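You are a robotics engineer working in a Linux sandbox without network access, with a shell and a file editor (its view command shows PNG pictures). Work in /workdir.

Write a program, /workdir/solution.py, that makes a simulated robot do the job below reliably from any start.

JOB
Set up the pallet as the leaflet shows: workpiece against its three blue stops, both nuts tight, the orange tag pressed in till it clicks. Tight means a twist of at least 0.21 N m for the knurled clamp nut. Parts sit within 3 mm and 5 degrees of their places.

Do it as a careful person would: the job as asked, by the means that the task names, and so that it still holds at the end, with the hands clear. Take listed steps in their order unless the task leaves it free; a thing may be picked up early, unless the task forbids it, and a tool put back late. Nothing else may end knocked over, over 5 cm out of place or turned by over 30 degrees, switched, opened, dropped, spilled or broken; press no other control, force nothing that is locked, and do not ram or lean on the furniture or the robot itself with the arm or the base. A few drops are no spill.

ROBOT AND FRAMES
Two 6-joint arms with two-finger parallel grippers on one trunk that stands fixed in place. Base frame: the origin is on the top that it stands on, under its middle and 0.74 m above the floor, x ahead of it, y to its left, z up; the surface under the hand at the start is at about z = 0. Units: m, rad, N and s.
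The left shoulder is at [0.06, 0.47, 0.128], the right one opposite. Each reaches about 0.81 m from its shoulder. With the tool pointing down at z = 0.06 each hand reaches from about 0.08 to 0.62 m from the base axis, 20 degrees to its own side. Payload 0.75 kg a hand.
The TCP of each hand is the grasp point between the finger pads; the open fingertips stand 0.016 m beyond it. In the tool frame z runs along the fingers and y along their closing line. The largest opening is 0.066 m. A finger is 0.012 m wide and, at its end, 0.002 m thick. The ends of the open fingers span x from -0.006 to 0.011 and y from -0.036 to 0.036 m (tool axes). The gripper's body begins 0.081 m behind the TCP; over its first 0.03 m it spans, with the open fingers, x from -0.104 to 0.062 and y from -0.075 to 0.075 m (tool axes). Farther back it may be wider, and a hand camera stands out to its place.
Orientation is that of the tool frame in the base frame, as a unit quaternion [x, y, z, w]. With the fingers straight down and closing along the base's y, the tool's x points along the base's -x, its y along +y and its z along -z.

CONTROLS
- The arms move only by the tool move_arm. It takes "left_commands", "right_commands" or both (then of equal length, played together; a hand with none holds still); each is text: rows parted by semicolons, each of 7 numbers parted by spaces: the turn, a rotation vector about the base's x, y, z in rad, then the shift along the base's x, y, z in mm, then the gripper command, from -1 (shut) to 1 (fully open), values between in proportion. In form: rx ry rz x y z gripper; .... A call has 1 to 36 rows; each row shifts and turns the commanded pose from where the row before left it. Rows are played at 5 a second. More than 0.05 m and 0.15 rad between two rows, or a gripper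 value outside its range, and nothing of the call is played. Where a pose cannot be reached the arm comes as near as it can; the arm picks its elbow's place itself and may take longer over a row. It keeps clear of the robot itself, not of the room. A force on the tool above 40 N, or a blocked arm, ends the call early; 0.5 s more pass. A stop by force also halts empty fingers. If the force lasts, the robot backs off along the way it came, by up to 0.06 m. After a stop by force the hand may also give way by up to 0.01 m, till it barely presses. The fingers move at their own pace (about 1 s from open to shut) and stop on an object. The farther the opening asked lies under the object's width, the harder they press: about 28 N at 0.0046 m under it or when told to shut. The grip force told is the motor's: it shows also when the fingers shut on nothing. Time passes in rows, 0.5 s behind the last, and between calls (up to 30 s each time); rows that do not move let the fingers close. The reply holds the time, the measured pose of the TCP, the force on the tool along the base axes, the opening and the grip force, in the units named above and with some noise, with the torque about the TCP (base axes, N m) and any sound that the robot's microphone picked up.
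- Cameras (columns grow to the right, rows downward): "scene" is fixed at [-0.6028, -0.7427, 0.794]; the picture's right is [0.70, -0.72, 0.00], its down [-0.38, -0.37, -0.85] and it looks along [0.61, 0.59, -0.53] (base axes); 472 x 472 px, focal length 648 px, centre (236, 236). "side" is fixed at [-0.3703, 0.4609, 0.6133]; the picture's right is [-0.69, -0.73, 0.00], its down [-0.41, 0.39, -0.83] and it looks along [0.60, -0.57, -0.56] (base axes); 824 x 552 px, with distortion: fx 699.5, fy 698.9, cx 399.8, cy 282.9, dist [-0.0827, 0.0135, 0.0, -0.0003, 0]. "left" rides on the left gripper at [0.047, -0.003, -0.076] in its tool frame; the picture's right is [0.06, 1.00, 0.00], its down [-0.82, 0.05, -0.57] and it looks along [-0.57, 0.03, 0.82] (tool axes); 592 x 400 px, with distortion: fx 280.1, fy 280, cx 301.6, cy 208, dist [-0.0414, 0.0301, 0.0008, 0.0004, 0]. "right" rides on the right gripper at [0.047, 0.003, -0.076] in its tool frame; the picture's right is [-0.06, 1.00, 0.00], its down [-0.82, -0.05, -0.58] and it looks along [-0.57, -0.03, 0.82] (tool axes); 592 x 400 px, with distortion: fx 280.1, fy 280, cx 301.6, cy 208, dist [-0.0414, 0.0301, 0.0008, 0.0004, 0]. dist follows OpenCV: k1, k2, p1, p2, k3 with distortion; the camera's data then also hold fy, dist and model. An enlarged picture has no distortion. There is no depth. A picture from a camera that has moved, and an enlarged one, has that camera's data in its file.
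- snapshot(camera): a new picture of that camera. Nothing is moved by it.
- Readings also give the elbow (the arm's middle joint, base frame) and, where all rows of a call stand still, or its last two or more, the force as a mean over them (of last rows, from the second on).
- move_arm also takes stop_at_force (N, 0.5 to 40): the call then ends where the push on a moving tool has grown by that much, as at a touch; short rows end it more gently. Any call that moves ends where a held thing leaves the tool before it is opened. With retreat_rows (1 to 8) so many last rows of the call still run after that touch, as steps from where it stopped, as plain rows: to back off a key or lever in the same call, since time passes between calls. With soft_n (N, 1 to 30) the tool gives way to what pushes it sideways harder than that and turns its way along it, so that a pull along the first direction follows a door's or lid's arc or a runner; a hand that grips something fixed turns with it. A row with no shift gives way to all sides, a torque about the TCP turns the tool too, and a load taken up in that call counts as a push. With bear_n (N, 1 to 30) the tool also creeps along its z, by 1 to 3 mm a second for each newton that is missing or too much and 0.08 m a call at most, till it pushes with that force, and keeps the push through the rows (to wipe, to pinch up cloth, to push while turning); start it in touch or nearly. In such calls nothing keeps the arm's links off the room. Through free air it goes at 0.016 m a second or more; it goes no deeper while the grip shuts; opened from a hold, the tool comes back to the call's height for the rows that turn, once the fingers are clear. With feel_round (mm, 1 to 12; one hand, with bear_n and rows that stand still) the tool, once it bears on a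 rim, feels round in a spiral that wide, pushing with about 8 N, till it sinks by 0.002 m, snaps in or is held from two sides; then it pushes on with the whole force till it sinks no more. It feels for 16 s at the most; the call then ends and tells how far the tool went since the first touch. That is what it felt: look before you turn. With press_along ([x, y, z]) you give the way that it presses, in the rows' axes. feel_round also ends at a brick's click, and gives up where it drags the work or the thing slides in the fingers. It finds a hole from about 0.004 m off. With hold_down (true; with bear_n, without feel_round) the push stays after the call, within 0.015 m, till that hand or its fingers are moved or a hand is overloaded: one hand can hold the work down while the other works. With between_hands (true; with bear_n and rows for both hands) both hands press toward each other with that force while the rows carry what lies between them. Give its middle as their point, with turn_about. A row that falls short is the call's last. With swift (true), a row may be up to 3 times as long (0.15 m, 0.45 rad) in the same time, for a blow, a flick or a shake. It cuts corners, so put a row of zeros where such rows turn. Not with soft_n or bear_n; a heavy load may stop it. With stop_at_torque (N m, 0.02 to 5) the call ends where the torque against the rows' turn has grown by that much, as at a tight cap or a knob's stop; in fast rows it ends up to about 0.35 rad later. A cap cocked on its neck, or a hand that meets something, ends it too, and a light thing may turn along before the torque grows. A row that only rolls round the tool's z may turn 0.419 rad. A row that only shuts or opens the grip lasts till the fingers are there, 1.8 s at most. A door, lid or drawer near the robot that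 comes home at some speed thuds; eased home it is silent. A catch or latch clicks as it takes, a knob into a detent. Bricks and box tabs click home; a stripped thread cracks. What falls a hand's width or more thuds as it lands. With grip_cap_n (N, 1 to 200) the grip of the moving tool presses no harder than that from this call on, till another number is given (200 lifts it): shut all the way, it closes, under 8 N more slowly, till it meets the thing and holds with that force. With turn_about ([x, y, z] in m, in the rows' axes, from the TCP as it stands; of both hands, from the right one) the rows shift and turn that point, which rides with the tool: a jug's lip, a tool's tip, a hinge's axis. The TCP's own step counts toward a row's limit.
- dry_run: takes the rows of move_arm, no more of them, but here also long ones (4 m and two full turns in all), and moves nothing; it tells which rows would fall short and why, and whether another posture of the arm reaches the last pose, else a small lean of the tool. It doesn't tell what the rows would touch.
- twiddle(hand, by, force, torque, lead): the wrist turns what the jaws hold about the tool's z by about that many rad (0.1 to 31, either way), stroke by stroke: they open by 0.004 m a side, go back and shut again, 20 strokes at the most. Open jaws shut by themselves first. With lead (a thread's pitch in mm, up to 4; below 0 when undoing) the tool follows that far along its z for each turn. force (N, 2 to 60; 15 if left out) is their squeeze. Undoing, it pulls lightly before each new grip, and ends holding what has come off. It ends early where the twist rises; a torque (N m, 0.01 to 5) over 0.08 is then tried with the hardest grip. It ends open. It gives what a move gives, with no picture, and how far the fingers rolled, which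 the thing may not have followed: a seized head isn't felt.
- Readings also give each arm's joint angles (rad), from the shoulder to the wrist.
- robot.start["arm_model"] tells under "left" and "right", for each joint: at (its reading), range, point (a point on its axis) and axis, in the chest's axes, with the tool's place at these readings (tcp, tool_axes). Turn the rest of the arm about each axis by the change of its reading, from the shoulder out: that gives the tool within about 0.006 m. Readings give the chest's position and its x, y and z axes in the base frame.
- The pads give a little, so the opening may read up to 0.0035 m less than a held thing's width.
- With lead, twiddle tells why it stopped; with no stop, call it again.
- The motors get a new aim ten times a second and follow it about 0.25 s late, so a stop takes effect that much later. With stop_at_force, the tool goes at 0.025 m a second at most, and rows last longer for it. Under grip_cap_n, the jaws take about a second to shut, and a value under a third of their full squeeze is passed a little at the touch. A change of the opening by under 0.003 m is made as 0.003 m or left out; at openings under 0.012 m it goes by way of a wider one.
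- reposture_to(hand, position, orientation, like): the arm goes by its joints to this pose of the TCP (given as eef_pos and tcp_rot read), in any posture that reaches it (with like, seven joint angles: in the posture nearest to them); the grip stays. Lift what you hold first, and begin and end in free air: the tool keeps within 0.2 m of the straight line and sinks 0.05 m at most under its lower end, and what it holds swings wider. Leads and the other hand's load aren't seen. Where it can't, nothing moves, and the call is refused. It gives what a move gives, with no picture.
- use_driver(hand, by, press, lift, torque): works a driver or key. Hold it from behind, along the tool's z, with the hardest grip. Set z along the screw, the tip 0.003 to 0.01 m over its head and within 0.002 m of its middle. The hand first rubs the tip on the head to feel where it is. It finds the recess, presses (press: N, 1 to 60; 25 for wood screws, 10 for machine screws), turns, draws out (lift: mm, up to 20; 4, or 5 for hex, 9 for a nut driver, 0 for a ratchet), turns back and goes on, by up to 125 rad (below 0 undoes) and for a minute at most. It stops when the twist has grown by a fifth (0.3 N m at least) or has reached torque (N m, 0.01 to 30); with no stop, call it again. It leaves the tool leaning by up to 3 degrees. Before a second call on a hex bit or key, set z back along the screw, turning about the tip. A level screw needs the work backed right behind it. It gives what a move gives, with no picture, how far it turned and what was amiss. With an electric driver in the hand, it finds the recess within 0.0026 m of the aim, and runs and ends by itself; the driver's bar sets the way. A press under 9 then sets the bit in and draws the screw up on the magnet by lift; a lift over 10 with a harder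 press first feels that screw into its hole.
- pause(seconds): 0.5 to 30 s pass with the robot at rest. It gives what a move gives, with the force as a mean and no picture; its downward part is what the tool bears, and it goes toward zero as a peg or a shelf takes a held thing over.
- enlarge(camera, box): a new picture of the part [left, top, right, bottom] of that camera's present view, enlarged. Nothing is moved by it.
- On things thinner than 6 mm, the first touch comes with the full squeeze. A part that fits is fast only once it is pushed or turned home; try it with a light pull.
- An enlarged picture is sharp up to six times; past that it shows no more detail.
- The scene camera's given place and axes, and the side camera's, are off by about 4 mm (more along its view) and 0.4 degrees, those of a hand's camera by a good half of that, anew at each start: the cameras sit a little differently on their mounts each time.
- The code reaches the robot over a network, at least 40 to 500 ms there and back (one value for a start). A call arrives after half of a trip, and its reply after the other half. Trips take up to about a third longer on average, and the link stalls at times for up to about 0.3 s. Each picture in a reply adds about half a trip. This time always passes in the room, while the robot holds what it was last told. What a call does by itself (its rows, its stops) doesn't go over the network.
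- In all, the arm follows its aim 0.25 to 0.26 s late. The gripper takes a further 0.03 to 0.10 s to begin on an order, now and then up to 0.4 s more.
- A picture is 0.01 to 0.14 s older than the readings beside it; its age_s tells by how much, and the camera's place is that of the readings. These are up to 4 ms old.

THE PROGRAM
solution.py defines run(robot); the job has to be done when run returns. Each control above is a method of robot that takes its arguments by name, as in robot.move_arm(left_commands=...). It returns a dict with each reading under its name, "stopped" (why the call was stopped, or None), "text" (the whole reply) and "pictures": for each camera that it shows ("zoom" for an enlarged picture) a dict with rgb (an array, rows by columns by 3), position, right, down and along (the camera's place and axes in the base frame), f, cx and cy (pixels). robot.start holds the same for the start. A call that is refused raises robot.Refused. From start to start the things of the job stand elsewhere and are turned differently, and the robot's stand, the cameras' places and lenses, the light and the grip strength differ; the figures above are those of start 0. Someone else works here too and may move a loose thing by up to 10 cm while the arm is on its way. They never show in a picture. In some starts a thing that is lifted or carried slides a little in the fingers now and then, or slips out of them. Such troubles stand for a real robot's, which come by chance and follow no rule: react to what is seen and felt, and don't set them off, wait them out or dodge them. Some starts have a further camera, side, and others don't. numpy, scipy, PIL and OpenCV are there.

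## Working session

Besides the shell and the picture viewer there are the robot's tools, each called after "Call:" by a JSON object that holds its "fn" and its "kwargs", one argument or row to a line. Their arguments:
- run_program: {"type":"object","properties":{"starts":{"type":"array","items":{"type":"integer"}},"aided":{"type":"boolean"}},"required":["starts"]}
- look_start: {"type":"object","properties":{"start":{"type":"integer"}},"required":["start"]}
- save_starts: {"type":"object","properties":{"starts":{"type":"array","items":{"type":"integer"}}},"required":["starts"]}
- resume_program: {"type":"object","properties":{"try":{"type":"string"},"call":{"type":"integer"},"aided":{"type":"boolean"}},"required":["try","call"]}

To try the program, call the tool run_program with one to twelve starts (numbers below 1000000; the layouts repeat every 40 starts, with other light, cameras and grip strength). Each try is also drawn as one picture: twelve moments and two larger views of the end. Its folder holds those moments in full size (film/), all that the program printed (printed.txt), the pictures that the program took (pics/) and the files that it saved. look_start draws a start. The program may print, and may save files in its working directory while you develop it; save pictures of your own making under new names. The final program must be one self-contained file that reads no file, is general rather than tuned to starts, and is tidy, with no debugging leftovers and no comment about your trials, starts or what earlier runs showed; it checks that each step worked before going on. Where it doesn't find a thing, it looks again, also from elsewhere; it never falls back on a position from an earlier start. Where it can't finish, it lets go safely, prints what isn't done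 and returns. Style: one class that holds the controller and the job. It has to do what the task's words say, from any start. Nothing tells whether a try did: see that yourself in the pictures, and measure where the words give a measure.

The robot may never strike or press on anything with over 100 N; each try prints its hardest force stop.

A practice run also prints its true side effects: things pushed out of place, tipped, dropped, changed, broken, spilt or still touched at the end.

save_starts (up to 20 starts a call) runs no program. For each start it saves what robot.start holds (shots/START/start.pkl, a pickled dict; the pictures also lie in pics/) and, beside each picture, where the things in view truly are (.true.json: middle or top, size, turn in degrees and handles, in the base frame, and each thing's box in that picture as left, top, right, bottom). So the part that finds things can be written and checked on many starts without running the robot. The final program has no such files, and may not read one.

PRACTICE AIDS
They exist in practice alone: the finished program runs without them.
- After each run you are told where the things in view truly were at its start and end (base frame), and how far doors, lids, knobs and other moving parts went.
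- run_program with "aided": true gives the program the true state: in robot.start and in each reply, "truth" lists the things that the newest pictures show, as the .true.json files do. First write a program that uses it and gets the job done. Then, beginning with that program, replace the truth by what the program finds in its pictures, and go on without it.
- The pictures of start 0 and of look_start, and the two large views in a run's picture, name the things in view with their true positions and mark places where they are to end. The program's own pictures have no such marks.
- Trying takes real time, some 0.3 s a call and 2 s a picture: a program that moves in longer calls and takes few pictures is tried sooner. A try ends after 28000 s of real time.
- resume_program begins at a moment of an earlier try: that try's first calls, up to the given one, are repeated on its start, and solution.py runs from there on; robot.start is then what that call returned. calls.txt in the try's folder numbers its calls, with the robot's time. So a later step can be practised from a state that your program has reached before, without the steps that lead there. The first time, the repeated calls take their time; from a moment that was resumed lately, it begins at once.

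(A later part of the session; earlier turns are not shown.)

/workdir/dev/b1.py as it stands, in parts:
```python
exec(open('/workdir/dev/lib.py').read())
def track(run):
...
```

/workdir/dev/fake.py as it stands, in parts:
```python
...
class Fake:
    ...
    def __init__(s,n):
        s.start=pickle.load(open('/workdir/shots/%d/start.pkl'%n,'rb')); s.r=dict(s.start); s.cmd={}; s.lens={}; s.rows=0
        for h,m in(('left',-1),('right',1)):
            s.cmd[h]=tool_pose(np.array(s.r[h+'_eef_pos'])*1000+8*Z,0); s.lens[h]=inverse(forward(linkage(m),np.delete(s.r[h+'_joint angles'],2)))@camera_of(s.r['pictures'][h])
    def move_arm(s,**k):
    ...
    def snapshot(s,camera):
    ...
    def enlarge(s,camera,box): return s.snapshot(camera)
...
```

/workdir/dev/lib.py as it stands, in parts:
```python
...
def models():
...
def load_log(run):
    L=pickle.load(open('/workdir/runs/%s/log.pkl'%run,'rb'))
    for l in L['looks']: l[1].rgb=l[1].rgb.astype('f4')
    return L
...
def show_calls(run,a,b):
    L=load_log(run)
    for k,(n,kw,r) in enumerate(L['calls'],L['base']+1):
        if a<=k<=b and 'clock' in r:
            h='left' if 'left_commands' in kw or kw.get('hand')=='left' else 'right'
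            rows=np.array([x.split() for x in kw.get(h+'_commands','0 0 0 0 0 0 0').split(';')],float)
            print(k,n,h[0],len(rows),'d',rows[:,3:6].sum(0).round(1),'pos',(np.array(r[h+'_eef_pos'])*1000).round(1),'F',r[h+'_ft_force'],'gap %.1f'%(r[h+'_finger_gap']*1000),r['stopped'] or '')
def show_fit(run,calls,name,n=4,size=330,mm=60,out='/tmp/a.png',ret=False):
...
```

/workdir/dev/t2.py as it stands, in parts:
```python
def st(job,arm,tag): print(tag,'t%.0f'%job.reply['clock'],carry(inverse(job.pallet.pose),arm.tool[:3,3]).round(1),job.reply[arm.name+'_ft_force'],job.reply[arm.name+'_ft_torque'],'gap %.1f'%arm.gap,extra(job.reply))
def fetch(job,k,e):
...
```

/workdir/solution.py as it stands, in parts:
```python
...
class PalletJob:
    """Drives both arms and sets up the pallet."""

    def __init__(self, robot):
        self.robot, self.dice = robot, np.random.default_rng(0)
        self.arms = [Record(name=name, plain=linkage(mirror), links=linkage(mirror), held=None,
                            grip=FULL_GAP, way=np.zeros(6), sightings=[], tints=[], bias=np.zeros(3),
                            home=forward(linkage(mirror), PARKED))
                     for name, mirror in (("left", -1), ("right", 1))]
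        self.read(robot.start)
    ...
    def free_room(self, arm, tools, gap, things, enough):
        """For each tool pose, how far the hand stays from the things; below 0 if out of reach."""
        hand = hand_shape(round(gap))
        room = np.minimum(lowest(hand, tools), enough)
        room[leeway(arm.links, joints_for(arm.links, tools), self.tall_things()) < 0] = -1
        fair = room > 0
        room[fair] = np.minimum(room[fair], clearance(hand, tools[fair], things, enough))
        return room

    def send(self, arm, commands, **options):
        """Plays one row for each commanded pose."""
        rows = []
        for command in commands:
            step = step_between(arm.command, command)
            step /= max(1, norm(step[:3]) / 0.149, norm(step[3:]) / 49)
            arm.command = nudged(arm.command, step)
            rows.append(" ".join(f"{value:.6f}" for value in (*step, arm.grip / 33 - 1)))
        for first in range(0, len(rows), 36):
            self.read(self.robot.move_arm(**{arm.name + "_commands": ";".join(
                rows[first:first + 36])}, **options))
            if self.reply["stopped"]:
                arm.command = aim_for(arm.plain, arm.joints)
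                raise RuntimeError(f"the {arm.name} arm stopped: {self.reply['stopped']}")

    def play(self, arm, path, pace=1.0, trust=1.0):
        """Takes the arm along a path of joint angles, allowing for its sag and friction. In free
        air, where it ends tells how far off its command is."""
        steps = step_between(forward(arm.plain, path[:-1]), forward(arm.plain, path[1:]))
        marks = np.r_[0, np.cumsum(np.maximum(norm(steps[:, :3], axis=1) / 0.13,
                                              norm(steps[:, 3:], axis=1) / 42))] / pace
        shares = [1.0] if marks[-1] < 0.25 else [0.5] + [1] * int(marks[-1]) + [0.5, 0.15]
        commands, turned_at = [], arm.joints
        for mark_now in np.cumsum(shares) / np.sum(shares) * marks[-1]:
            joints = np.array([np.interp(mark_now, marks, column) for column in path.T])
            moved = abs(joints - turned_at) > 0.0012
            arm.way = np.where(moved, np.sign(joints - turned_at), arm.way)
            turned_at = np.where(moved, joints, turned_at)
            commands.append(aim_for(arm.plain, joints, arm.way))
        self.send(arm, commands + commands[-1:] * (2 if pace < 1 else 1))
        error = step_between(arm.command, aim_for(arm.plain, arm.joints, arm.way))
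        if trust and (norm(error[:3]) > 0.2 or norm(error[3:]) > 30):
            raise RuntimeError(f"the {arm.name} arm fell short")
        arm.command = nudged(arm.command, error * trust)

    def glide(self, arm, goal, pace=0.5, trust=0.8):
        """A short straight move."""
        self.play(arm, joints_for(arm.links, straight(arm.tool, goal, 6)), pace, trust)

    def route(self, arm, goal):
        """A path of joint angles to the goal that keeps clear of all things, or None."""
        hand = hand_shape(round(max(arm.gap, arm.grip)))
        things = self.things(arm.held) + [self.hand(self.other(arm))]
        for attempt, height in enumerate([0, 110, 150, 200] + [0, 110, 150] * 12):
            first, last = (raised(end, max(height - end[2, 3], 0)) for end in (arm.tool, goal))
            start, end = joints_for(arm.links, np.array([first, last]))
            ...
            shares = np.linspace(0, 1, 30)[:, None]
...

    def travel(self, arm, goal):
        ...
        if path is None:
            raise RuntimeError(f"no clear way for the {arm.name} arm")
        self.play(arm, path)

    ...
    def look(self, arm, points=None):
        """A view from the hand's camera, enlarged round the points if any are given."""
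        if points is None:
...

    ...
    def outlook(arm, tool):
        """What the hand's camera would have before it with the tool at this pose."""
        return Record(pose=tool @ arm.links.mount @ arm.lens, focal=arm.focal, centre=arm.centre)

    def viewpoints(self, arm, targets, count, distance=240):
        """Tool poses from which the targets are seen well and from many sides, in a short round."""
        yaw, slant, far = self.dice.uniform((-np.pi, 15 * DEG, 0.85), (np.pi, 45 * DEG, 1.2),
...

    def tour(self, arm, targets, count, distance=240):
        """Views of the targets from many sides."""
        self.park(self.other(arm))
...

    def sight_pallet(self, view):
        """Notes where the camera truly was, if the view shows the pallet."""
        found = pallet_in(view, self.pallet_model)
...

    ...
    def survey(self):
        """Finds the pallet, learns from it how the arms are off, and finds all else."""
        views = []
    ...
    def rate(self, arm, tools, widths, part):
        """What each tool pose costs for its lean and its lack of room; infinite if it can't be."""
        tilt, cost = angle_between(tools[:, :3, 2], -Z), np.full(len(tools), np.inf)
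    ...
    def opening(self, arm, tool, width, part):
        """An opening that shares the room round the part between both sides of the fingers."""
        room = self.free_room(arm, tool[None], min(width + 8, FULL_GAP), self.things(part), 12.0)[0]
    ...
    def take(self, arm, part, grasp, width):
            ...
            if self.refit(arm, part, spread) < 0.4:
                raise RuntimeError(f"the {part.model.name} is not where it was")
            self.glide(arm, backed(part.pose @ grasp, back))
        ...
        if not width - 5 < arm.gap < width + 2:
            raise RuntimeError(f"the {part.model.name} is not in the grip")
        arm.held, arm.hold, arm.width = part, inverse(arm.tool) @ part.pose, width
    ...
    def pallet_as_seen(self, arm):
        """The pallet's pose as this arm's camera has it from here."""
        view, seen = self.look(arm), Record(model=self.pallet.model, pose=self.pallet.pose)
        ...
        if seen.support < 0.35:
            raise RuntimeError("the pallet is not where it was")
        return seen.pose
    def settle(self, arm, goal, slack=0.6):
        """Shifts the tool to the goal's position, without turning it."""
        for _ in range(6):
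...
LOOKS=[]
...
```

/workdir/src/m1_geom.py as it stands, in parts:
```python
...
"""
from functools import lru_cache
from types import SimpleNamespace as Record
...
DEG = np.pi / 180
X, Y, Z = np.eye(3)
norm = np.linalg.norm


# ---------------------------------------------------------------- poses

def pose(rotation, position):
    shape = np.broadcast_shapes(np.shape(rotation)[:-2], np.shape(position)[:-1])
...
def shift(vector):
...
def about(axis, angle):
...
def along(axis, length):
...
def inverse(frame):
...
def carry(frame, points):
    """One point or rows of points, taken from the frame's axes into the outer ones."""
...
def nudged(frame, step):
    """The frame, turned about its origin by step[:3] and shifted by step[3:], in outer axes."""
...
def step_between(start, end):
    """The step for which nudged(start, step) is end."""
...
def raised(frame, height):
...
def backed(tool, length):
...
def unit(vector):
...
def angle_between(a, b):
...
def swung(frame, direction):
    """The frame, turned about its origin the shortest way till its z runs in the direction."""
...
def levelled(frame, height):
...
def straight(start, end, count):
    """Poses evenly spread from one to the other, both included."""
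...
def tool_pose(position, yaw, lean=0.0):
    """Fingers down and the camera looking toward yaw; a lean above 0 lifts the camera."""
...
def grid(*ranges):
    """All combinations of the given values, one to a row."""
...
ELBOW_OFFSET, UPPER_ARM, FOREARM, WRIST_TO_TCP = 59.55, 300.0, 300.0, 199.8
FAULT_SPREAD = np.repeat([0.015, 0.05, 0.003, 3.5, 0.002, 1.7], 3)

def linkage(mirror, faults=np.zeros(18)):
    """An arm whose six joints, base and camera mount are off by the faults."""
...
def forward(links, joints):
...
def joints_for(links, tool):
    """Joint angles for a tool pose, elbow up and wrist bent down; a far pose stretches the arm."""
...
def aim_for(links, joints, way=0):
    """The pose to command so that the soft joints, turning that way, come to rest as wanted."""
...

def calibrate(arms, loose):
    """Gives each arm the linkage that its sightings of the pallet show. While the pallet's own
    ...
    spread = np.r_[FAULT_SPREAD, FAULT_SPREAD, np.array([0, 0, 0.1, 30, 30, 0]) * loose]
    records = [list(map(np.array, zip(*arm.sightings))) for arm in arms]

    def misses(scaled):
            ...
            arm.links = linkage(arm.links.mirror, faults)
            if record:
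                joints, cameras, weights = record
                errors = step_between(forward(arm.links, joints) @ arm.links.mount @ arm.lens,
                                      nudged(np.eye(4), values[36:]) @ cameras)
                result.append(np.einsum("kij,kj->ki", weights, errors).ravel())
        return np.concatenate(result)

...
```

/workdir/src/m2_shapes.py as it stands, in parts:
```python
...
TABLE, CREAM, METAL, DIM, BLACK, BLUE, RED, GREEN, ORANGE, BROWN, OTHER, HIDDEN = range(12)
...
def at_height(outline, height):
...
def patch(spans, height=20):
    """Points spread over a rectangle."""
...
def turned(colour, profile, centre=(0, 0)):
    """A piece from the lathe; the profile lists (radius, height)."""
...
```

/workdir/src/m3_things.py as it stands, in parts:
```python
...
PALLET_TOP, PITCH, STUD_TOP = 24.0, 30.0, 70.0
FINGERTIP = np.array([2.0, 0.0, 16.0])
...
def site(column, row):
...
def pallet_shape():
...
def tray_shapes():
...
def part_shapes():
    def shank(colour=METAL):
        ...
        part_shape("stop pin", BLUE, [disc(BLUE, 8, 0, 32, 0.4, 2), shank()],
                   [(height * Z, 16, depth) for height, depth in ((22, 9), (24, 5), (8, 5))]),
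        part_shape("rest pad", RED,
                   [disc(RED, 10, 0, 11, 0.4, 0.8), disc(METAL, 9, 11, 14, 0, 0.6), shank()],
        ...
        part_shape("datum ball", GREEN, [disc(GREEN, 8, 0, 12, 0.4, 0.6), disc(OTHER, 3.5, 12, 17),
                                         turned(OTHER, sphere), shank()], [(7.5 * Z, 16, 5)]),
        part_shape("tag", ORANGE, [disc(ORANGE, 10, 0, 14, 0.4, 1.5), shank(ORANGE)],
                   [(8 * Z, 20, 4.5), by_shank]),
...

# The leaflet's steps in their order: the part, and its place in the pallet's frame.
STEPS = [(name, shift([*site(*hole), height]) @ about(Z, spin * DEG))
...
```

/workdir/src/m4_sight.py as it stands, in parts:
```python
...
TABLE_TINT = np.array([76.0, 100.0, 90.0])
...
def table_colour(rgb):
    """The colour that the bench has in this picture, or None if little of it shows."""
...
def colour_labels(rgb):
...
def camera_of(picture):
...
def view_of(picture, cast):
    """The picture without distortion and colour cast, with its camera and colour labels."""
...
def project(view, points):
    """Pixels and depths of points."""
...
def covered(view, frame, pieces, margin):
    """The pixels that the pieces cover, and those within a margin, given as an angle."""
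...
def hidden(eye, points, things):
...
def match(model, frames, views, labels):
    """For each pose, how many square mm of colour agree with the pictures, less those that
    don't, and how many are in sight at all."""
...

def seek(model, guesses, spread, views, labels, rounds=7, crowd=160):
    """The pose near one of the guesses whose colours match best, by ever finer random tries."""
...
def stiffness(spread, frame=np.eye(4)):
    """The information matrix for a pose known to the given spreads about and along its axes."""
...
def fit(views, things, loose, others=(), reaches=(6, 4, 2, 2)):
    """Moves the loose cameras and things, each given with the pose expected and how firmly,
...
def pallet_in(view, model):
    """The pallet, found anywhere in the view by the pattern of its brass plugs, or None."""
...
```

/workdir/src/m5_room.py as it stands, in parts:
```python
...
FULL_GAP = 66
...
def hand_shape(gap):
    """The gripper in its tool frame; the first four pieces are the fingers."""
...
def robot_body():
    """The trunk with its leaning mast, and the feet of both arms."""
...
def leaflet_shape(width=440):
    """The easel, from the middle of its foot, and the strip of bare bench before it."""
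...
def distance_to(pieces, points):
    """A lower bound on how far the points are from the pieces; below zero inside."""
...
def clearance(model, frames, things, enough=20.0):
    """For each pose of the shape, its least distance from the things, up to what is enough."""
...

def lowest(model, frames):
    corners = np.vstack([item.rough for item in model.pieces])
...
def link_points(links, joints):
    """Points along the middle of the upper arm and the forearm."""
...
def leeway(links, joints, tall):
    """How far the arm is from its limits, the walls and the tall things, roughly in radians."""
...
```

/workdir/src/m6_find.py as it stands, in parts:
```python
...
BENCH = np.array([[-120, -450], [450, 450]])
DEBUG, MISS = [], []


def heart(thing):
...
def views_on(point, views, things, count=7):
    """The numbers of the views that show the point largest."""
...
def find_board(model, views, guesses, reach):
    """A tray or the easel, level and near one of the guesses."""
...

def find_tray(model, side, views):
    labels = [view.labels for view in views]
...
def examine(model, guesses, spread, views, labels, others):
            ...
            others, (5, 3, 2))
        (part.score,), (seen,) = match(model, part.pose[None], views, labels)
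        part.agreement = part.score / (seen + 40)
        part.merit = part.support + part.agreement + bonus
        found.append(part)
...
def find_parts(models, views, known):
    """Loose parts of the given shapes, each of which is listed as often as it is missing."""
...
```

Call:
{"fn": "resume_program", "kwargs": {
  "try": "028_start15",
  "call": 455
}}

```text
start 15: the program ran to its end; ended at 829 s after 32 calls; force stops 0; side effects: clamp nut is still touched; picture: runs/029_start15/film.png
truly, at the start (base frame, m): grid pallet middle [0.145, -0.04, 0.047], turned -90.0 degrees; rest pad middle [0.106, 0.221, 0.022], turned -90.0 degrees; rest pad middle [0.106, 0.175, 0.022], turned -90.0 degrees; rest pad middle [0.106, 0.129, 0.022], turned -90.0 degrees; stop pin middle [0.278, 0.171, 0.022], turned -34.0 degrees; stop pin middle [0.198, 0.175, 0.031], turned -90.0 degrees; stop pin middle [0.198, 0.129, 0.031], turned -90.0 degrees; heel post middle [0.244, 0.221, 0.038], turned -90.0 degrees; heel post middle [0.244, 0.175, 0.038], turned -90.0 degrees; datum ball middle [0.16, 0.254, 0.022], turned -75.0 degrees; datum ball middle [0.152, 0.175, 0.031], turned -90.0 degrees; aluminium workpiece middle [0.206, -0.318, 0.025], turned -102.0 degrees; strap clamp middle [0.115, -0.252, 0.019], turned -96.0 degrees; thick washer middle [0.05, -0.213, 0.023], turned -96.0 degrees; strap clamp middle [0.111, -0.292, 0.019], turned -96.0 degrees; thick washer middle [0.039, -0.316, 0.023], turned -96.0 degrees
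truly, at the end (base frame, m): grid pallet middle [0.145, -0.04, 0.047], turned -90.0 degrees; rest pad middle [0.145, -0.07, 0.026], turned 140.0 degrees; rest pad middle [0.145, -0.01, 0.026], turned 20.0 degrees; stop pin middle [0.205, -0.07, 0.035], turned -33.0 degrees; stop pin middle [0.205, -0.01, 0.035], turned 69.0 degrees; stop pin middle [0.175, 0.02, 0.035], turned 34.0 degrees; heel post middle [0.085, -0.07, 0.042], turned 142.0 degrees; heel post middle [0.085, -0.01, 0.042], turned -7.0 degrees; datum ball middle [0.085, 0.05, 0.035], turned -100.0 degrees; datum ball middle [0.262, -0.048, 0.008], turned 95.0 degrees; aluminium workpiece middle [0.168, -0.038, 0.051], turned -90.0 degrees; strap clamp middle [0.114, -0.07, 0.069], turned -89.0 degrees; thick washer middle [0.118, -0.125, 0.027], turned 7.0 degrees; strap clamp middle [0.114, -0.01, 0.069], turned -90.0 degrees; thick washer middle [0.115, -0.01, 0.077], turned 180.0 degrees; knurled clamp nut middle [0.115, -0.07, 0.089], turned 102.0 degrees
shut t805 [ 30.7 -29.5  76. ] [-1.0, 1.8, 1.5] [-0.1, 0.0, -0.04] gap 27.3 
15:9,0.20 30:24,0.23 45:29,0.23 60:52,0.24 75:61,0.27 90:75,0.28 105:87,0.32 120:98,0.34 135:119,0.35 150:137,0.33 165:145,0.31 180:163,0.35 150:159,-0.16 120:135,-0.17 90:108,-0.28 60:77,-0.29 30:49,-0.33 0:19,-0.30 -30:-15,-0.32 -60:-38,-0.31 -90:-71,-0.32 -120:-105,-0.25 -150:-131,-0.28 -180:-166,-0.23
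```

```bash
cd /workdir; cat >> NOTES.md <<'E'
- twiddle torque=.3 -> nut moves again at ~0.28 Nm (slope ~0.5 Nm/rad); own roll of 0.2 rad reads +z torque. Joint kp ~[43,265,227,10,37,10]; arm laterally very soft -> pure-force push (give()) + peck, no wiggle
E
cp -r src /tmp/src_ctx4a
python3 - <<'E'
p='src/m1_geom.py'; s=open(p).read()
s=s.replace('''FAULT_SPREAD =''','''JOINT_STIFFNESS = np.array([43, 265, 227, 10, 37, 10]) * 1000.0
FAULT_SPREAD =''',1)
s=s.replace('''def calibrate(arms''','''def lead_for(links, joints, force):
    """How far the joints' aims must run ahead for the tool to push with just this force."""
    tools = forward(links, joints + 1e-3 * np.eye(7, 6))
    return (tools[:6, :3, 3] - tools[6, :3, 3]) / 1e-3 @ force / JOINT_STIFFNESS


def calibrate(arms''')
s=s.replace('''norm = np.linalg.norm
''','''norm = np.linalg.norm


class Mishap(Exception):
    """Something did not go as it was meant to; the step may be tried again."""
''')
open(p,'w').write(s)

p='src/m3_things.py'; s=open(p).read()
s=s.replace('''for height, depth in ((22, 9), (24, 5), (8, 5))]),''','''for height, depth in ((22, 9), (24, 5), (8, 5))]
                   + [by_shank]),''')
s=s.replace('''turned(OTHER, sphere), shank()], [(7.5 * Z, 16, 5)]),''','''turned(OTHER, sphere), shank()],
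                   [(7.5 * Z, 16, 5), by_shank]),''')
a=s.index("# The leaflet's steps")
s=s[:a]+'''# The leaflet's steps in their order. Each has a part and its place in the pallet's frame, how far
# above that place the part meets its hole or stud, and how far above it the part is let go.
STEPS = [Record(name=name, place=shift([*site(*hole), height]) @ about(Z, spin * DEG), rim=rim,
                drop=drop)
         for name, holes, height, spin, rim, drop in (
             ("rest pad", [(4, 4), (3, 3), (5, 3)], 0, 0, 12, 0),
             ("stop pin", [(3, 5), (5, 5), (2, 4)], 0, 0, 12, 0),
             ("datum ball", [(7, 5), (1, 1)], 0, 0, 12, 0),
             ("heel post", [(5, 1), (3, 1)], 0, 0, 12, 0),
             ("workpiece", [(4 - 2 / PITCH, 3 + 23 / PITCH)], 14, 0, 0, 0),
             ("strap", [(5, 2), (3, 2)], 38, 90, 32, 0),
             ("washer", [(5, 2), (3, 2)], 50, 0, 20, 6),
             ("nut", [(5, 2), (3, 2)], 55, 0, 15, 9),
             ("tag", [(7, 1)], 0, 0, 12, 4)) for hole in holes]
'''
open(p,'w').write(s)
E
cat > src/m8_job.py <<'E'


# ---------------------------------------------------------------- the controller and the job

LENS_PLACE = np.array([47.0, 2.9, -75.7])
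PARKED = np.array([0.4, 0.03, 1.25, 0, 1.85, 0])
ZONES = {"left": ((10, 320), (50, 300)), "right": ((10, 320), (-360, -140))}
MIDDLE = ((80, 250), (-130, 50))
MEETING_ROOM = (120, -140, 120), (300, 140, 260)
HANDOVER_COST, DETOUR_COST = 3.0, 14.0
THREAD_PITCH, NUT_TORQUE = 1.5, 0.3
TRIES_PER_STEP = 10


class PalletJob:
    """Drives both arms and sets up the pallet."""

    def __init__(self, robot):
        self.robot, self.dice = robot, np.random.default_rng(0)
        self.arms = [Record(name=name, plain=linkage(mirror), links=linkage(mirror), held=None,
                            grip=FULL_GAP, way=np.zeros(6), bias=np.zeros(3), sightings=[],
                            tints=[], home=forward(linkage(mirror), PARKED))
                     for name, mirror in (("left", -1), ("right", 1))]
        self.read(robot.start)
        for arm in self.arms:
            picture = robot.start["pictures"][arm.name]
            arm.lens = pose((inverse(arm.reading) @ camera_of(picture))[:3, :3],
                            LENS_PLACE * [1, arm.plain.mirror, 1])
            arm.focal, arm.centre = picture["f"], np.array([picture["cx"], picture["cy"]])
            arm.command = tool_pose(arm.reading[:3, 3] + 8 * Z, 0)
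        self.body, self.models = robot_body(), part_shapes()
        self.leaflet = Record(model=leaflet_shape(600), pose=along(X, 310))
        self.pallet, self.pallet_model, self.trays = None, pallet_shape(), []
        self.parts, self.last_seen = [], {}
        self.steps = [Record(**vars(step), part=None, done=False, tries=0) for step in STEPS]

    # ------------------------------------------------------------ what is where

    def read(self, reply):
        self.reply = reply
        for arm in self.arms:
            turned_as = forward(arm.plain, np.delete(reply[arm.name + "_joint angles"], 2))
            self.note(arm, pose(turned_as[:3, :3],
                                np.array(reply[arm.name + "_eef_pos"]) * 1000 + arm.bias))
            arm.gap = reply[arm.name + "_finger_gap"] * 1000

    @staticmethod
    def note(arm, reading):
        arm.reading, arm.joints = reading, joints_for(arm.plain, reading)
        arm.tool = forward(arm.links, arm.joints)
        if arm.held:
            arm.held.pose = arm.tool @ arm.hold

    def other(self, arm):
        return self.arms[arm is self.arms[0]]

    def tall_things(self):
        return self.body + [self.leaflet]

    def boards(self):
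        return self.trays + [self.pallet] * bool(self.pallet)

    def things(self, *but):
        return [thing for thing in self.tall_things() + self.boards() + self.parts
                if all(thing is not left_out for left_out in but)]

    def surroundings(self, arm, *but):
        other = self.other(arm)
        return self.things(*but) + [Record(model=hand_shape(round(other.gap)), pose=other.tool)]

    def loose_parts(self):
        return [part for part in self.parts if all(part is not step.part for step in self.steps)]

    def lose(self, part):
        """Notes that the part is no longer where it was thought to be."""
        self.parts = [known for known in self.parts if known is not part]
        self.last_seen[part.model.name] = heart(part)
        for arm in self.arms:
            arm.held = None if arm.held is part else arm.held
        for step in self.steps:
            if step.part is part:
                step.part, step.done = None, False

    def free_room(self, arm, tools, gap, things, enough):
        """For each tool pose, how far the hand stays from the things; below 0 if out of reach."""
        hand = hand_shape(round(gap))
        room = np.minimum(lowest(hand, tools), enough)
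        room[self.ease(arm, tools) < 0] = -1
        fair = room > 0
        room[fair] = np.minimum(room[fair], clearance(hand, tools[fair], things, enough))
        return room

    def ease(self, arm, tools):
        return leeway(arm.links, joints_for(arm.links, tools), self.tall_things())

    # ------------------------------------------------------------ moving

    def send(self, arm, commands, **options):
        """Plays one row for each commanded pose."""
        for first in range(0, len(commands), 36):
            rows = []
            for command in commands[first:first + 36]:
                step = step_between(arm.command, command)
                step /= max(1, norm(step[:3]) / 0.149, norm(step[3:]) / 49)
                arm.command = nudged(arm.command, step)
                rows.append(" ".join(f"{value:.6f}" for value in (*step, arm.grip / 33 - 1)))
            self.read(self.robot.move_arm(**{arm.name + "_commands": ";".join(rows)}, **options))
            if self.reply["stopped"]:
                arm.command = aim_for(arm.plain, arm.joints)
                raise Mishap(f"the {arm.name} arm stopped: {self.reply['stopped']}")

    def play(self, arm, path, pace=1.0, trust=1.0, **options):
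        """Takes the arm along a path of joint angles, allowing for its sag and friction. In free
        air, where it ends tells how far off its command is."""
        steps = step_between(forward(arm.plain, path[:-1]), forward(arm.plain, path[1:]))
        marks = np.r_[0, np.cumsum(np.maximum(norm(steps[:, :3], axis=1) / 0.13,
                                              norm(steps[:, 3:], axis=1) / 42))] / pace
        shares = [1.0] if marks[-1] < 0.25 else [0.5] + [1] * int(marks[-1]) + [0.5, 0.15]
        commands, turned_at = [], arm.joints
        for mark_now in np.cumsum(shares) / np.sum(shares) * marks[-1]:
            joints = np.array([np.interp(mark_now, marks, column) for column in path.T])
            moved = abs(joints - turned_at) > 0.0012
            arm.way = np.where(moved, np.sign(joints - turned_at), arm.way)
            turned_at = np.where(moved, joints, turned_at)
            commands.append(aim_for(arm.plain, joints, arm.way))
        self.send(arm, commands + commands[-1:] * (2 if pace < 1 else 1), **options)
        error = step_between(arm.command, aim_for(arm.plain, arm.joints, arm.way))
        if trust and (norm(error[:3]) > 0.25 or norm(error[3:]) > 35):
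            raise Mishap(f"the {arm.name} arm fell short")
        arm.command = nudged(arm.command, error * trust)

    def glide(self, arm, goal, pace=0.5, trust=0.8, **options):
        """A short straight move."""
        self.play(arm, joints_for(arm.links, straight(arm.tool, goal, 6)), pace, trust, **options)

    def settle(self, arm, goal, slack=0.6):
        """Shifts the tool to the goal's position, without turning it."""
        for attempt in range(6):
            miss = goal[:3, 3] - arm.tool[:3, 3]
            if norm(miss * [1, 1, 0.4]) < slack + attempt / 20:
                break
            self.glide(arm, shift(miss) @ arm.tool, trust=0.6)

    def bear(self, arm, touch, force):
        """Goes on to where it expects a touch, and pushes straight down there with the force."""
        joints = joints_for(arm.links, touch)
        self.play(arm, np.array([arm.joints, joints, joints + lead_for(arm.links, joints, -force * Z)]),
                  pace=0.12, trust=0)

    def set_grip(self, arm, gap):
        arm.grip = gap
        self.send(arm, [arm.command])

    def route(self, arm, goal):
        """A path of joint angles to the goal that keeps clear of all things, or None."""
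        hand, things = hand_shape(round(max(arm.gap, arm.grip))), self.surroundings(arm, arm.held)
        for attempt, height in enumerate([0, 110, 150, 200] + [0, 110, 150] * 12):
            first, last = (raised(end, max(height - end[2, 3], 0)) for end in (arm.tool, goal))
            start, end = joints_for(arm.links, np.array([first, last]))
            detour = self.dice.normal((0, 0, -0.25, 0, 0.1, 0), 0.15) * (attempt > 3)
            shares = np.linspace(0, 1, 30)[:, None]
            path = np.vstack([joints_for(arm.links, straight(arm.tool, first, 5)),
                              start + (end - start) * shares + detour * np.sin(np.pi * shares),
                              joints_for(arm.links, straight(last, goal, 5))])
            ease, tools = leeway(arm.links, path, self.tall_things()), forward(arm.links, path)
            if ease.min() > min(ease[0], ease[-1], 0) - 0.01:
                floor = 0 if self.parts else 90
                room = np.minimum(clearance(hand, tools, things), lowest(hand, tools) - floor)
                if arm.held:
                    room = np.minimum(room, clearance(arm.held.model, tools @ arm.hold, things))
                ends = [norm(tools[:, :3, 3] - tools[k, :3, 3], axis=1) / 5 + room[k] for k in (0, -1)]
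                if np.all(room > np.minimum(np.minimum(*ends), 18 - attempt / 5) - 3):
                    return path
        return None

    def travel(self, arm, goal):
        path = self.route(arm, goal)
        if path is None:
            raise Mishap(f"no clear way for the {arm.name} arm")
        self.play(arm, path)

    def park(self, arm):
        if norm(step_between(arm.tool, arm.home) * np.repeat([100, 1], 3)) > 30:
            self.travel(arm, arm.home)

    # ------------------------------------------------------------ looking

    def look(self, arm, points=None):
        """A view from the hand's camera, enlarged round the points if any are given."""
        if points is None:
            picture = self.robot.snapshot(camera=arm.name)["pictures"][arm.name]
            bench = table_colour(picture["rgb"])
            arm.tints += [] if bench is None else [bench / bench[1]]
        else:
            pixels, depth = project(self.outlook(arm, arm.tool), points)
            size = np.array([592, 400])
            half = size / 2 * np.clip(max(*np.ptp(pixels, axis=0) / size * 1.3, 45 / depth.mean()),
                                      0.2, 1)
            middle = np.clip((pixels.min(axis=0) + pixels.max(axis=0)) / 2, half, size - half)
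            picture = self.robot.enlarge(camera=arm.name, box=[
                int(edge) for edge in np.r_[middle - half, middle + half]])["pictures"]["zoom"]
        view = view_of(picture, np.median(arm.tints or [TABLE_TINT / 100], 0) / TABLE_TINT * 100)
        reading = view.pose @ inverse(arm.lens)
        arm.bias = arm.bias + (reading - arm.reading)[:3, 3] / 3
        self.note(arm, reading)
        view.arm, view.joints, view.pose = arm, arm.joints, self.outlook(arm, arm.tool).pose
        view.labels[covered(view, arm.tool, hand_shape(round(arm.gap)).pieces[:4], 0.012)] = HIDDEN
        return view

    @staticmethod
    def outlook(arm, tool):
        """What the hand's camera would have before it with the tool at this pose."""
        return Record(pose=tool @ arm.links.mount @ arm.lens, focal=arm.focal, centre=arm.centre)

    def viewpoints(self, arm, targets, count, distance):
        """Tool poses from which the targets are seen well and from many sides, in a short round."""
        yaw, slant, far = self.dice.uniform((-np.pi, 15 * DEG, 0.85), (np.pi, 45 * DEG, 1.2),
                                            (700, 3)).T
        sight = np.c_[np.sin(slant) * np.cos(yaw), np.sin(slant) * np.sin(yaw), -np.cos(slant)]
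        eyes = targets[self.dice.integers(len(targets), size=700)] - sight * far[:, None] * distance
        tools = tool_pose(eyes, yaw, 18 * DEG - slant) @ shift(-arm.lens[:3, 3])
        tools = tools[lowest(hand_shape(FULL_GAP), tools) > (80 if self.parts else 115)]
        tools = tools[self.ease(arm, tools) > 0.1]
        tools = tools[self.free_room(arm, tools, FULL_GAP, self.things(), 35.0) > 30]
        cameras = self.outlook(arm, tools).pose
        local = carry(inverse(cameras), targets)
        across, down = np.moveaxis(local[..., :2] / np.maximum(local[..., 2:], 1), -1, 0)
        worth = ((abs(across) < 0.95) & (down > -0.66) & (down < np.where(abs(across) < 0.2, 0.2, -0.26))
                 ) * np.minimum(1, distance * 1.1 / norm(local, axis=-1)) ** 2
        rays, wanted, chosen = unit(targets - cameras[:, None, :3, 3]), worth.copy(), []
        for _ in range(min(count, len(tools))):
            best = np.argmax(wanted.sum(axis=1))
            alike = np.exp(-(angle_between(rays, rays[best]) / 0.6) ** 2)
            wanted *= 1 - worth[best] * (0.4 + 0.6 * alike)
            wanted[best] = 0
            chosen.append(tools[best])
        return sorted(chosen, key=lambda tool: -np.copysign(1, arm.joints[5])
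                      * joints_for(arm.links, tool)[5])

    def tour(self, arm, targets, count, distance=240):
        """Views of the targets from many sides."""
        self.park(self.other(arm))
        views, arm.grip = [], FULL_GAP
        for tool in self.viewpoints(arm, targets, count, distance):
            path = self.route(arm, tool)
            if path is not None:
                self.play(arm, path)
                views.append(self.look(arm))
        return views

    def refit(self, arm, part, spread, view=None):
        """Corrects the part's pose by a close look, and tells whether it fits the picture."""
        view = view or self.look(arm, carry(part.pose, part.model.points))
        expected, scale = part.pose, view.focal / project(view, heart(part))[1]
        for firmness, reaches in ((spread + stiffness([1e-3] * 3 + [99] * 3), (3.5, 2.5, 1.5, 1)),
                                  (spread, (0.9, 0.7, 0.5, 0.5))):
            fit([view], [part], [(part, expected, firmness)], self.surroundings(arm, part),
                [max(2, round(reach * scale)) for reach in reaches])
        part.agreement = agreement(part, [view], [view.labels])
        LOG('refit', part.model.name, round(part.support, 2), round(part.agreement, 2), round(part.shown / scale),
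            step_between(expected, part.pose) * [57, 57, 57, 1, 1, 1])
        return part.support > 0.45 and part.agreement > -0.3

    def pallet_as_seen(self, arm):
        """The pallet's pose as this arm's camera has it from here."""
        view, seen = self.look(arm), Record(model=self.pallet.model, pose=self.pallet.pose)
        fit([view], [seen], [(seen, seen.pose, stiffness([0.01] * 3 + [3] * 3))],
            self.things(self.pallet), (8, 4, 2, 2))
        LOG('pallet', round(seen.support, 2), round(seen.shown), step_between(self.pallet.pose, seen.pose) * [57, 57, 57, 1, 1, 1])
        if seen.support < 0.35:
            raise Mishap("the pallet is not where it was")
        return seen.pose

    # ------------------------------------------------------------ finding

    def sight_pallet(self, view):
        """Notes where the camera truly was, if the view shows the pallet."""
        found = pallet_in(view, self.pallet_model)
        if found:
            self.pallet = self.pallet or Record(model=found.model,
                                                pose=levelled(found.pose, PALLET_TOP))
            true = Record(**{**vars(view), "pose": self.pallet.pose @ inverse(found.pose) @ view.pose})
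            firmness = fit([true], [self.pallet], [(true, true.pose, stiffness([0.05] * 3 + [20] * 3))],
                           reaches=(2,))
            doubt = 3 * np.linalg.inv(firmness) + np.diag(np.repeat([0.0005, 0.3], 3) ** 2)
            view.arm.sightings.append((view.joints, true.pose,
                                       np.linalg.cholesky(np.linalg.inv(doubt)).T))

    def survey(self):
        """Finds the pallet, learns from it how the arms are off, and finds all else."""
        views, self.pallet = [], None
        for arm in self.arms:
            arm.sightings = []
            views += self.tour(arm, patch(MIDDLE), 5) + self.tour(arm, patch(ZONES[arm.name]), 7)
        for view in views:
            self.sight_pallet(view)
        if min(len(arm.sightings) for arm in self.arms) < 3:
            raise Mishap("the pallet was not seen well enough")
        self.pallet.pose = calibrate(self.arms) @ self.pallet.pose
        for arm in self.arms:
            self.note(arm, arm.reading)
        for view in views:
            view.pose = self.outlook(view.arm, forward(view.arm.links, view.joints)).pose
        self.leaflet = find_leaflet(views) or self.leaflet
        trays = [find_tray(model, side, views) for model, side in zip(tray_shapes(), (1, -1))]
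        self.trays = [tray for tray in trays if tray]
        self.add_parts(views)
        self.views = views

    def add_parts(self, views):
        names = [step.name for step in self.steps]
        for part in self.parts:
            names.remove(part.model.name)
        for part in find_parts([self.models[name] for name in names], views, self.things()):
            part.pose, part.sure = rested(part, self.boards()), part.pose[2, 2] > 0.99
            self.parts.append(part)
            LOG('found', part.model.name, heart(part), part.pose[:3, 2], round(part.support, 2), round(part.agreement, 2))

    def search(self, centre, reach, doubted=None):
        """Looks over a square of the bench and brings the list of loose parts up to date."""
        targets = patch(np.clip([centre[:2] - reach, centre[:2] + reach], *BENCH).T)
        views, count = [], 4 + reach // 40
        for arm in sorted(self.arms, key=lambda arm: arm.plain.mirror * centre[1]):
            near = targets[targets[:, 1] * arm.plain.mirror < 60]
            if len(near) > 8 and (len(views) < 3 or reach > 150):
                views += self.tour(arm, near, count, 190 if reach < 50 else 240)
        for part in self.loose_parts():
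            showing = [views[k] for k in views_on(heart(part), views, self.things(part))]
            if part is doubted or len(showing) > 1 and agreement(
                    part, showing, [view.labels for view in showing]) < -0.2:
                self.lose(part)
        self.add_parts(views)

    def find(self, name):
        """The loose parts of this name. If none is known, it looks for them, ever more widely."""
        for reach in (0, 120, 220, 450):
            if reach:
                self.search(self.last_seen.get(name, BENCH.mean(axis=0)), reach)
            parts = [part for part in self.loose_parts() if part.model.name == name]
            if parts:
                return parts
        raise Mishap(f"no {name} is to be seen")
E
cat > src/m9_steps.py <<'E'

    # ------------------------------------------------------------ choosing grasps

    def rate(self, arm, tools, widths, part):
        """What each tool pose costs for its lean and its lack of room; infinite if it can't be."""
        tilt, cost = angle_between(tools[:, :3, 2], -Z), np.full(len(tools), np.inf)
        widths = np.broadcast_to(widths, len(tools))
        for width in np.unique(widths):
            index = np.nonzero((widths == width) & (tilt < 52 * DEG)
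                               & (abs(tools[:, 2, 1]) < 0.35))[0]
            room = self.free_room(arm, tools[index], min(width + 7, FULL_GAP), self.things(part), 12.0)
            index, room = index[room > 0.7], room[room > 0.7]
            ease = np.min([self.ease(arm, poses) for poses in (
                tools[index], raised(tools[index], 45), backed(tools[index], 45))], axis=0)
            cost[index] = np.where(ease < 0, np.inf, 0.06 / (abs(ease) + 0.02) + 5 / room + (
                tilt[index] / (25 * DEG)) ** 2 + 10 * abs(tools[index, 2, 1]))
        return cost

    def placing_costs(self, arm, part, step):
        """For each grasp, what it costs to put the part in its place with it. A grasp that won't
        do is charged for a further handover, the more the less it points along the part."""
        grasps = part.model.grasps
        least = np.full(len(grasps.kinds), np.inf)
        np.minimum.at(least, grasps.kinds, self.rate(
            arm, raised(self.pallet.pose @ step.place, step.drop) @ grasps.poses, grasps.widths, part))
        return grasps.costs + np.minimum(least[grasps.kinds],
                                         DETOUR_COST + 2 * angle_between(grasps.poses[:, :3, 2], -Z))

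    def meeting(self, giver, grasps):
        """The cost and the pose of a part at which two hands can both have their grasps on it."""
        frames = pose(Rotation.from_quat(self.dice.normal(size=(6000, 4))).as_matrix(),
                      self.dice.uniform(*MEETING_ROOM, (6000, 3)))
        ease, arms = np.full(len(frames), 0.5), (giver, self.other(giver))
        for arm, grasp in zip(arms, grasps):
            for back in (0, 60):
                ease = np.minimum(ease, self.ease(arm, frames @ backed(grasp, back)))
                frames, ease = frames[ease > 0.08], ease[ease > 0.08]
        if not len(frames):
            return np.inf, None
        joints = [joints_for(arm.links, frames @ grasp) for arm, grasp in zip(arms, grasps)]
        links = [link_points(arm.links, angles) for arm, angles in zip(arms, joints)]
        cost = 0.2 / ease + (frames[:, 2, 3] - 120) / 150 + abs(np.array(joints)[..., 3]).sum(0) / 3
        cost[norm(links[0][:, None] - links[1][:, :, None], axis=-1).min(axis=(1, 2)) < 130] = np.inf
        for k in np.argsort(cost)[:20]:
            if all(self.free_room(arm, backed(frames[k] @ grasp, [0, 60]), FULL_GAP, self.things(
                    giver.held), 30.0).min() > 25 for arm, grasp in zip(arms, grasps)):
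                return cost[k], frames[k]
        return np.inf, None

    def takeover(self, giver, model, grasp, width, costs):
        """The best way for the other hand to take a part that is held with this grasp."""
        grasps, best = model.grasps, Record(cost=np.inf)
        index = np.nonzero(angle_between(grasps.poses[:, :3, 2], grasp[:3, 2]) > 55 * DEG)[0]
        index = index[np.argsort(costs[index], kind="stable")[:600]]
        room = np.zeros(len(index))
        for own in np.unique(grasps.widths):
            alike = grasps.widths[index] == own
            room[alike] = room_between(grasps.poses[index[alike]], own, grasp, width)
        index, totals = index[room > 2], (costs[index] + 12 / (room + 1e-6))[room > 2]
        hand = Record(model=hand_shape(round(width)), pose=grasp)
        totals += [6 * hidden(carry(backed(tool, 20), LENS_PLACE), model.points, [hand]).mean()
                   for tool in grasps.poses[index]]
        for k in np.argsort(totals)[:8]:
            if totals[k] + 1 < best.cost:
                cost, frame = self.meeting(giver, (grasp, grasps.poses[index[k]]))
                if totals[k] + cost < best.cost:
                    best = Record(cost=totals[k] + cost, meeting=frame,
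                                  grasp=grasps.poses[index[k]], width=grasps.widths[index[k]])
        return best

    def choose_grasp(self, parts, step):
        """The part, arm and grasp that lead to the place most easily, by a handover if need be."""
        model, options = parts[0].model, []
        placing = {arm.name: self.placing_costs(arm, parts[0], step) for arm in self.arms}
        for part in parts:
            for arm in self.arms:
                taking = self.rate(arm, part.pose @ model.grasps.poses, model.grasps.widths, part)
                taking += self.dice.uniform(0, 0.01 + step.tries, len(taking))
                order = np.argsort(taking)
                for k in order[np.unique(model.grasps.kinds[order], return_index=True)[1]]:
                    options.append(Record(part=part, arm=arm, grasp=model.grasps.poses[k],
                                          width=model.grasps.widths[k], cost=taking[k] + placing[arm.name][k],
                                          taking=taking[k] + model.grasps.costs[k] + HANDOVER_COST))
        best = min(options, key=lambda option: option.cost)
        for option in sorted(options, key=lambda option: option.taking)[:10]:
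            costs = placing[self.other(option.arm).name]
            if option.taking + costs.min() + 2 < best.cost:
                option.cost = option.taking + self.takeover(option.arm, model, option.grasp,
                                                            option.width, costs).cost
                best = min(best, option, key=lambda option: option.cost)
        if np.isinf(best.cost):
            raise Mishap(f"no way to take the {model.name}")
        return best

    def placement(self, arm, step):
        """The cost of the best way to set the held part in its place, and the part's pose then."""
        places = step.place @ about(Z, np.arange(0, 360, 360 if arm.held.model.flat else 10) * DEG)
        costs = self.rate(arm, raised(self.pallet.pose @ places, step.drop) @ inverse(arm.hold),
                          arm.width, arm.held)
        return costs.min(), places[costs.argmin()]

    def stance(self, tools, gap, part):
        """The arm that is best at one of these tool poses, and that pose."""
        costs = np.array([self.rate(arm, tools, gap - 7, part) for arm in self.arms])
        if np.isinf(costs.min()):
            raise Mishap(f"no way to reach the {part.model.name}")
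        arm, index = np.unravel_index(costs.argmin(), costs.shape)
        self.park(self.other(self.arms[arm]))
        return self.arms[arm], tools[index]

    # ------------------------------------------------------------ taking

    def opening(self, arm, tool, width, part):
        """An opening that shares the room round the part between both sides of the fingers."""
        room = self.free_room(arm, tool[None], min(width + 7, FULL_GAP),
                              self.surroundings(arm, part), 12.0)[0]
        return min(width + 7 + np.clip(2 * room - 4, 0, 9), FULL_GAP)

    def grip(self, arm, part, grasp, width):
        """Brings the open fingers round the part, looking on the way, and shuts them on it."""
        giver = self.other(arm) if self.other(arm).held is part else None
        if giver:
            spread = stiffness([0.05, 0.05, 1e-3, 4, 4, 4], part.pose)
        else:
            spread = stiffness([1e-3, 1e-3, 0.1, 3, 3, 0.1])
        spread += stiffness([9, 9, 9 if part.model.flat else 1e-3, 99, 99, 99], part.pose)
        arm.grip = opening = self.opening(arm, part.pose @ grasp, width, part)
        self.travel(arm, backed(part.pose @ grasp, 55 if giver else 45))
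        for back in (20, 0):
            if not self.refit(arm, part, spread):
                if not giver:
                    self.lose(part)
                raise Mishap(f"the {part.model.name} is not where it was")
            if giver:
                giver.hold = inverse(giver.tool) @ part.pose
            self.glide(arm, backed(part.pose @ grasp, back))
        self.settle(arm, part.pose @ grasp, 0.8)
        self.set_grip(arm, 0)
        LOG('grip', arm.name, part.model.name, width, arm.gap, opening)
        if not width - 5 < arm.gap < width + 2:
            self.set_grip(arm, opening)
            part.sure = False
            raise Mishap(f"the {part.model.name} is not in the grip")
        arm.held, arm.hold, arm.width = part, inverse(arm.tool) @ part.pose, width
        arm.hold[1, 3] -= carry(arm.hold @ grasp, FINGERTIP)[1]

    def check_hold(self, arm):
        """Sees how the part sits in the fingers. One that has swung or slid is sought there."""
        part = arm.held
        if arm.gap < 5:
            self.lose(part)
            raise Mishap(f"the {part.model.name} has slipped out")
        view = self.look(arm, carry(part.pose, part.model.points))
        spread = stiffness([0.01, 0.02, 0.01, 2, 1.5, 1.5], arm.tool) + stiffness(
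            [9, 9, 9 if part.model.flat else 1e-3, 99, 99, 99], part.pose)
        if not self.refit(arm, part, spread, view):
            view, tips = self.look(arm), arm.tool @ shift(FINGERTIP - 5 * Z)
            guesses = tips @ about(Y, np.arange(-90, 91, 10) * DEG) @ inverse(tips) @ arm.tool @ arm.hold
            part.pose = seek(part.model, guesses, np.array([0.03, 0.03, 0.03, 4, 4, 4]), [view],
                             [view.labels])
            if not self.refit(arm, part, stiffness([0.05, 0.15, 0.05, 3, 2, 3], arm.tool)):
                part.pose = arm.tool @ arm.hold
                self.put_down(arm)
                raise Mishap(f"the {part.model.name} has shifted in the fingers")
        arm.hold = inverse(arm.tool) @ part.pose
        LOG('hold', arm.hold[:3, 3], arm.hold[:3, 2])

    def let_go(self, arm):
        """Opens the fingers, undoes any spring of the arm, and backs out."""
        part, arm.held, tool = arm.held, None, arm.tool
        self.set_grip(arm, self.opening(arm, tool, arm.width, part))
        self.settle(arm, tool, 1.5)
        self.glide(arm, backed(arm.tool, 35), trust=0.5)

    def fetch(self, step):
        """Picks up a part for the step, and tells the arm that has it."""
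        for _ in range(3):
            choice = self.choose_grasp(self.find(step.name), step)
            if choice.part.sure:
                break
            self.search(heart(choice.part), 15, choice.part)
            for part in self.loose_parts():
                part.sure |= norm(heart(part) - heart(choice.part)) < 30
        else:
            raise Mishap(f"can't make out how the {step.name} lies")
        LOG('choice', choice.arm.name, round(choice.cost, 1), choice.grasp[:3, 2:].T, (choice.part.pose @ choice.grasp)[:3, 2:].T)
        self.park(self.other(choice.arm))
        self.grip(choice.arm, choice.part, choice.grasp, choice.width)
        self.glide(choice.arm, raised(choice.arm.tool, 40), trust=0.5)
        self.check_hold(choice.arm)
        return choice.arm

    def hand_over(self, giver, way):
        part, taker = giver.held, self.other(giver)
        LOG('handover', round(way.cost, 1), way.meeting[:3, 3], way.grasp[:3, 2:].T)
        self.park(taker)
        self.travel(giver, way.meeting @ inverse(giver.hold))
        self.check_hold(giver)
        self.grip(taker, part, way.grasp, way.width)
        self.let_go(giver)
        self.park(giver)
        self.check_hold(taker)
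        return taker

    def put_down(self, arm):
        """Sets what the hand holds down on a free spot of the bench."""
        part = arm.held
        spots = self.dice.uniform((20, -380, -np.pi), (340, 380, np.pi), (600, 3))
        tools = tool_pose(at_height(spots[:, :2], 60), spots[:, 2])
        room = self.free_room(arm, tools, FULL_GAP, self.things(part), 40.0)
        room = np.minimum(room, clearance(hand_shape(FULL_GAP), raised(tools, -40), self.things(part), 40.0))
        tool = tools[np.argmax(room + 20 * np.minimum(self.ease(arm, tools), 0.3))]
        self.park(self.other(arm))
        self.travel(arm, raised(tool, 30))
        with suppress(Mishap):
            self.glide(arm, raised(tool, -42), pace=0.2, trust=0, stop_at_force=6)
        self.let_go(arm)
        self.lose(part)

    # ------------------------------------------------------------ fitting

    def hover(self, arm, place, rim, offset=np.zeros(3)):
        """Brings the held part to just above the rim; tells the tool's pose at the part's place."""
        lead_in = -rim * Z * (rim == 12)
        for height in (7, 3):
            seat = carry(self.pallet_as_seen(arm) @ place, lead_in)
            goal = shift(seat + offset - carry(arm.held.pose, lead_in)) @ arm.tool
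            self.settle(arm, raised(goal, rim + height), height / 6)
        return goal

    def bring(self, arm, place, rim):
        """Carries the held part over its place and sets it straight there."""
        self.park(self.other(arm))
        self.travel(arm, raised(self.pallet.pose @ place @ inverse(arm.hold), rim + 35))
        self.check_hold(arm)
        goal = self.pallet_as_seen(arm) @ place @ inverse(arm.hold)
        if norm(step_between(arm.tool, goal)[:3]) > 8 * DEG:
            raise Mishap(f"the {arm.held.model.name} has swung in the fingers")
        self.glide(arm, raised(goal, rim + 14))

    def insert(self, arm, step, place):
        """Gets the held part into its hole or onto its stud, trying a little aside if it balks."""
        self.bring(arm, place, step.rim)
        for aside in ((0, 0), (0, 0), (1, 0), (-1, 0), (0, 1), (0, -1)):
            goal = self.hover(arm, place, step.rim, arm.tool[:3, :2] @ aside * [1, 1, 0])
            miss = (arm.tool - goal)[:2, 3]
            self.bear(arm, raised(goal, step.rim - 1), 7)
            LOG('peck', step.name, miss, (arm.tool - goal)[:3, 3] - step.rim * Z, self.reply[arm.name + "_ft_force"])
            if arm.tool[2, 3] < goal[2, 3] + step.rim - 4:
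                self.glide(arm, raised(goal, step.drop), pace=0.2, trust=0)
                self.check_hold(arm)
                LOG('down', (arm.tool - goal)[:3, 3], angle_between(arm.held.pose[:3, 2], Z) / DEG, self.reply[arm.name + "_ft_force"])
                if arm.held.pose[2, 2] > np.cos(10 * DEG) and (
                        arm.held.pose - self.pallet.pose @ place)[2, 3] < step.rim - 3:
                    return
                break
            self.glide(arm, raised(goal, step.rim + 8), trust=0.5)
            self.check_hold(arm)
            if arm.held.pose[2, 2] < np.cos(4 * DEG):
                break
        raise Mishap(f"the {step.name} won't go in")

    def lay_in(self, arm, place):
        """Lowers the workpiece beside its stops, slides it against them and sets it on the pads."""
        inward = self.pallet.pose[:3, :3] @ [-1, 1, 0]
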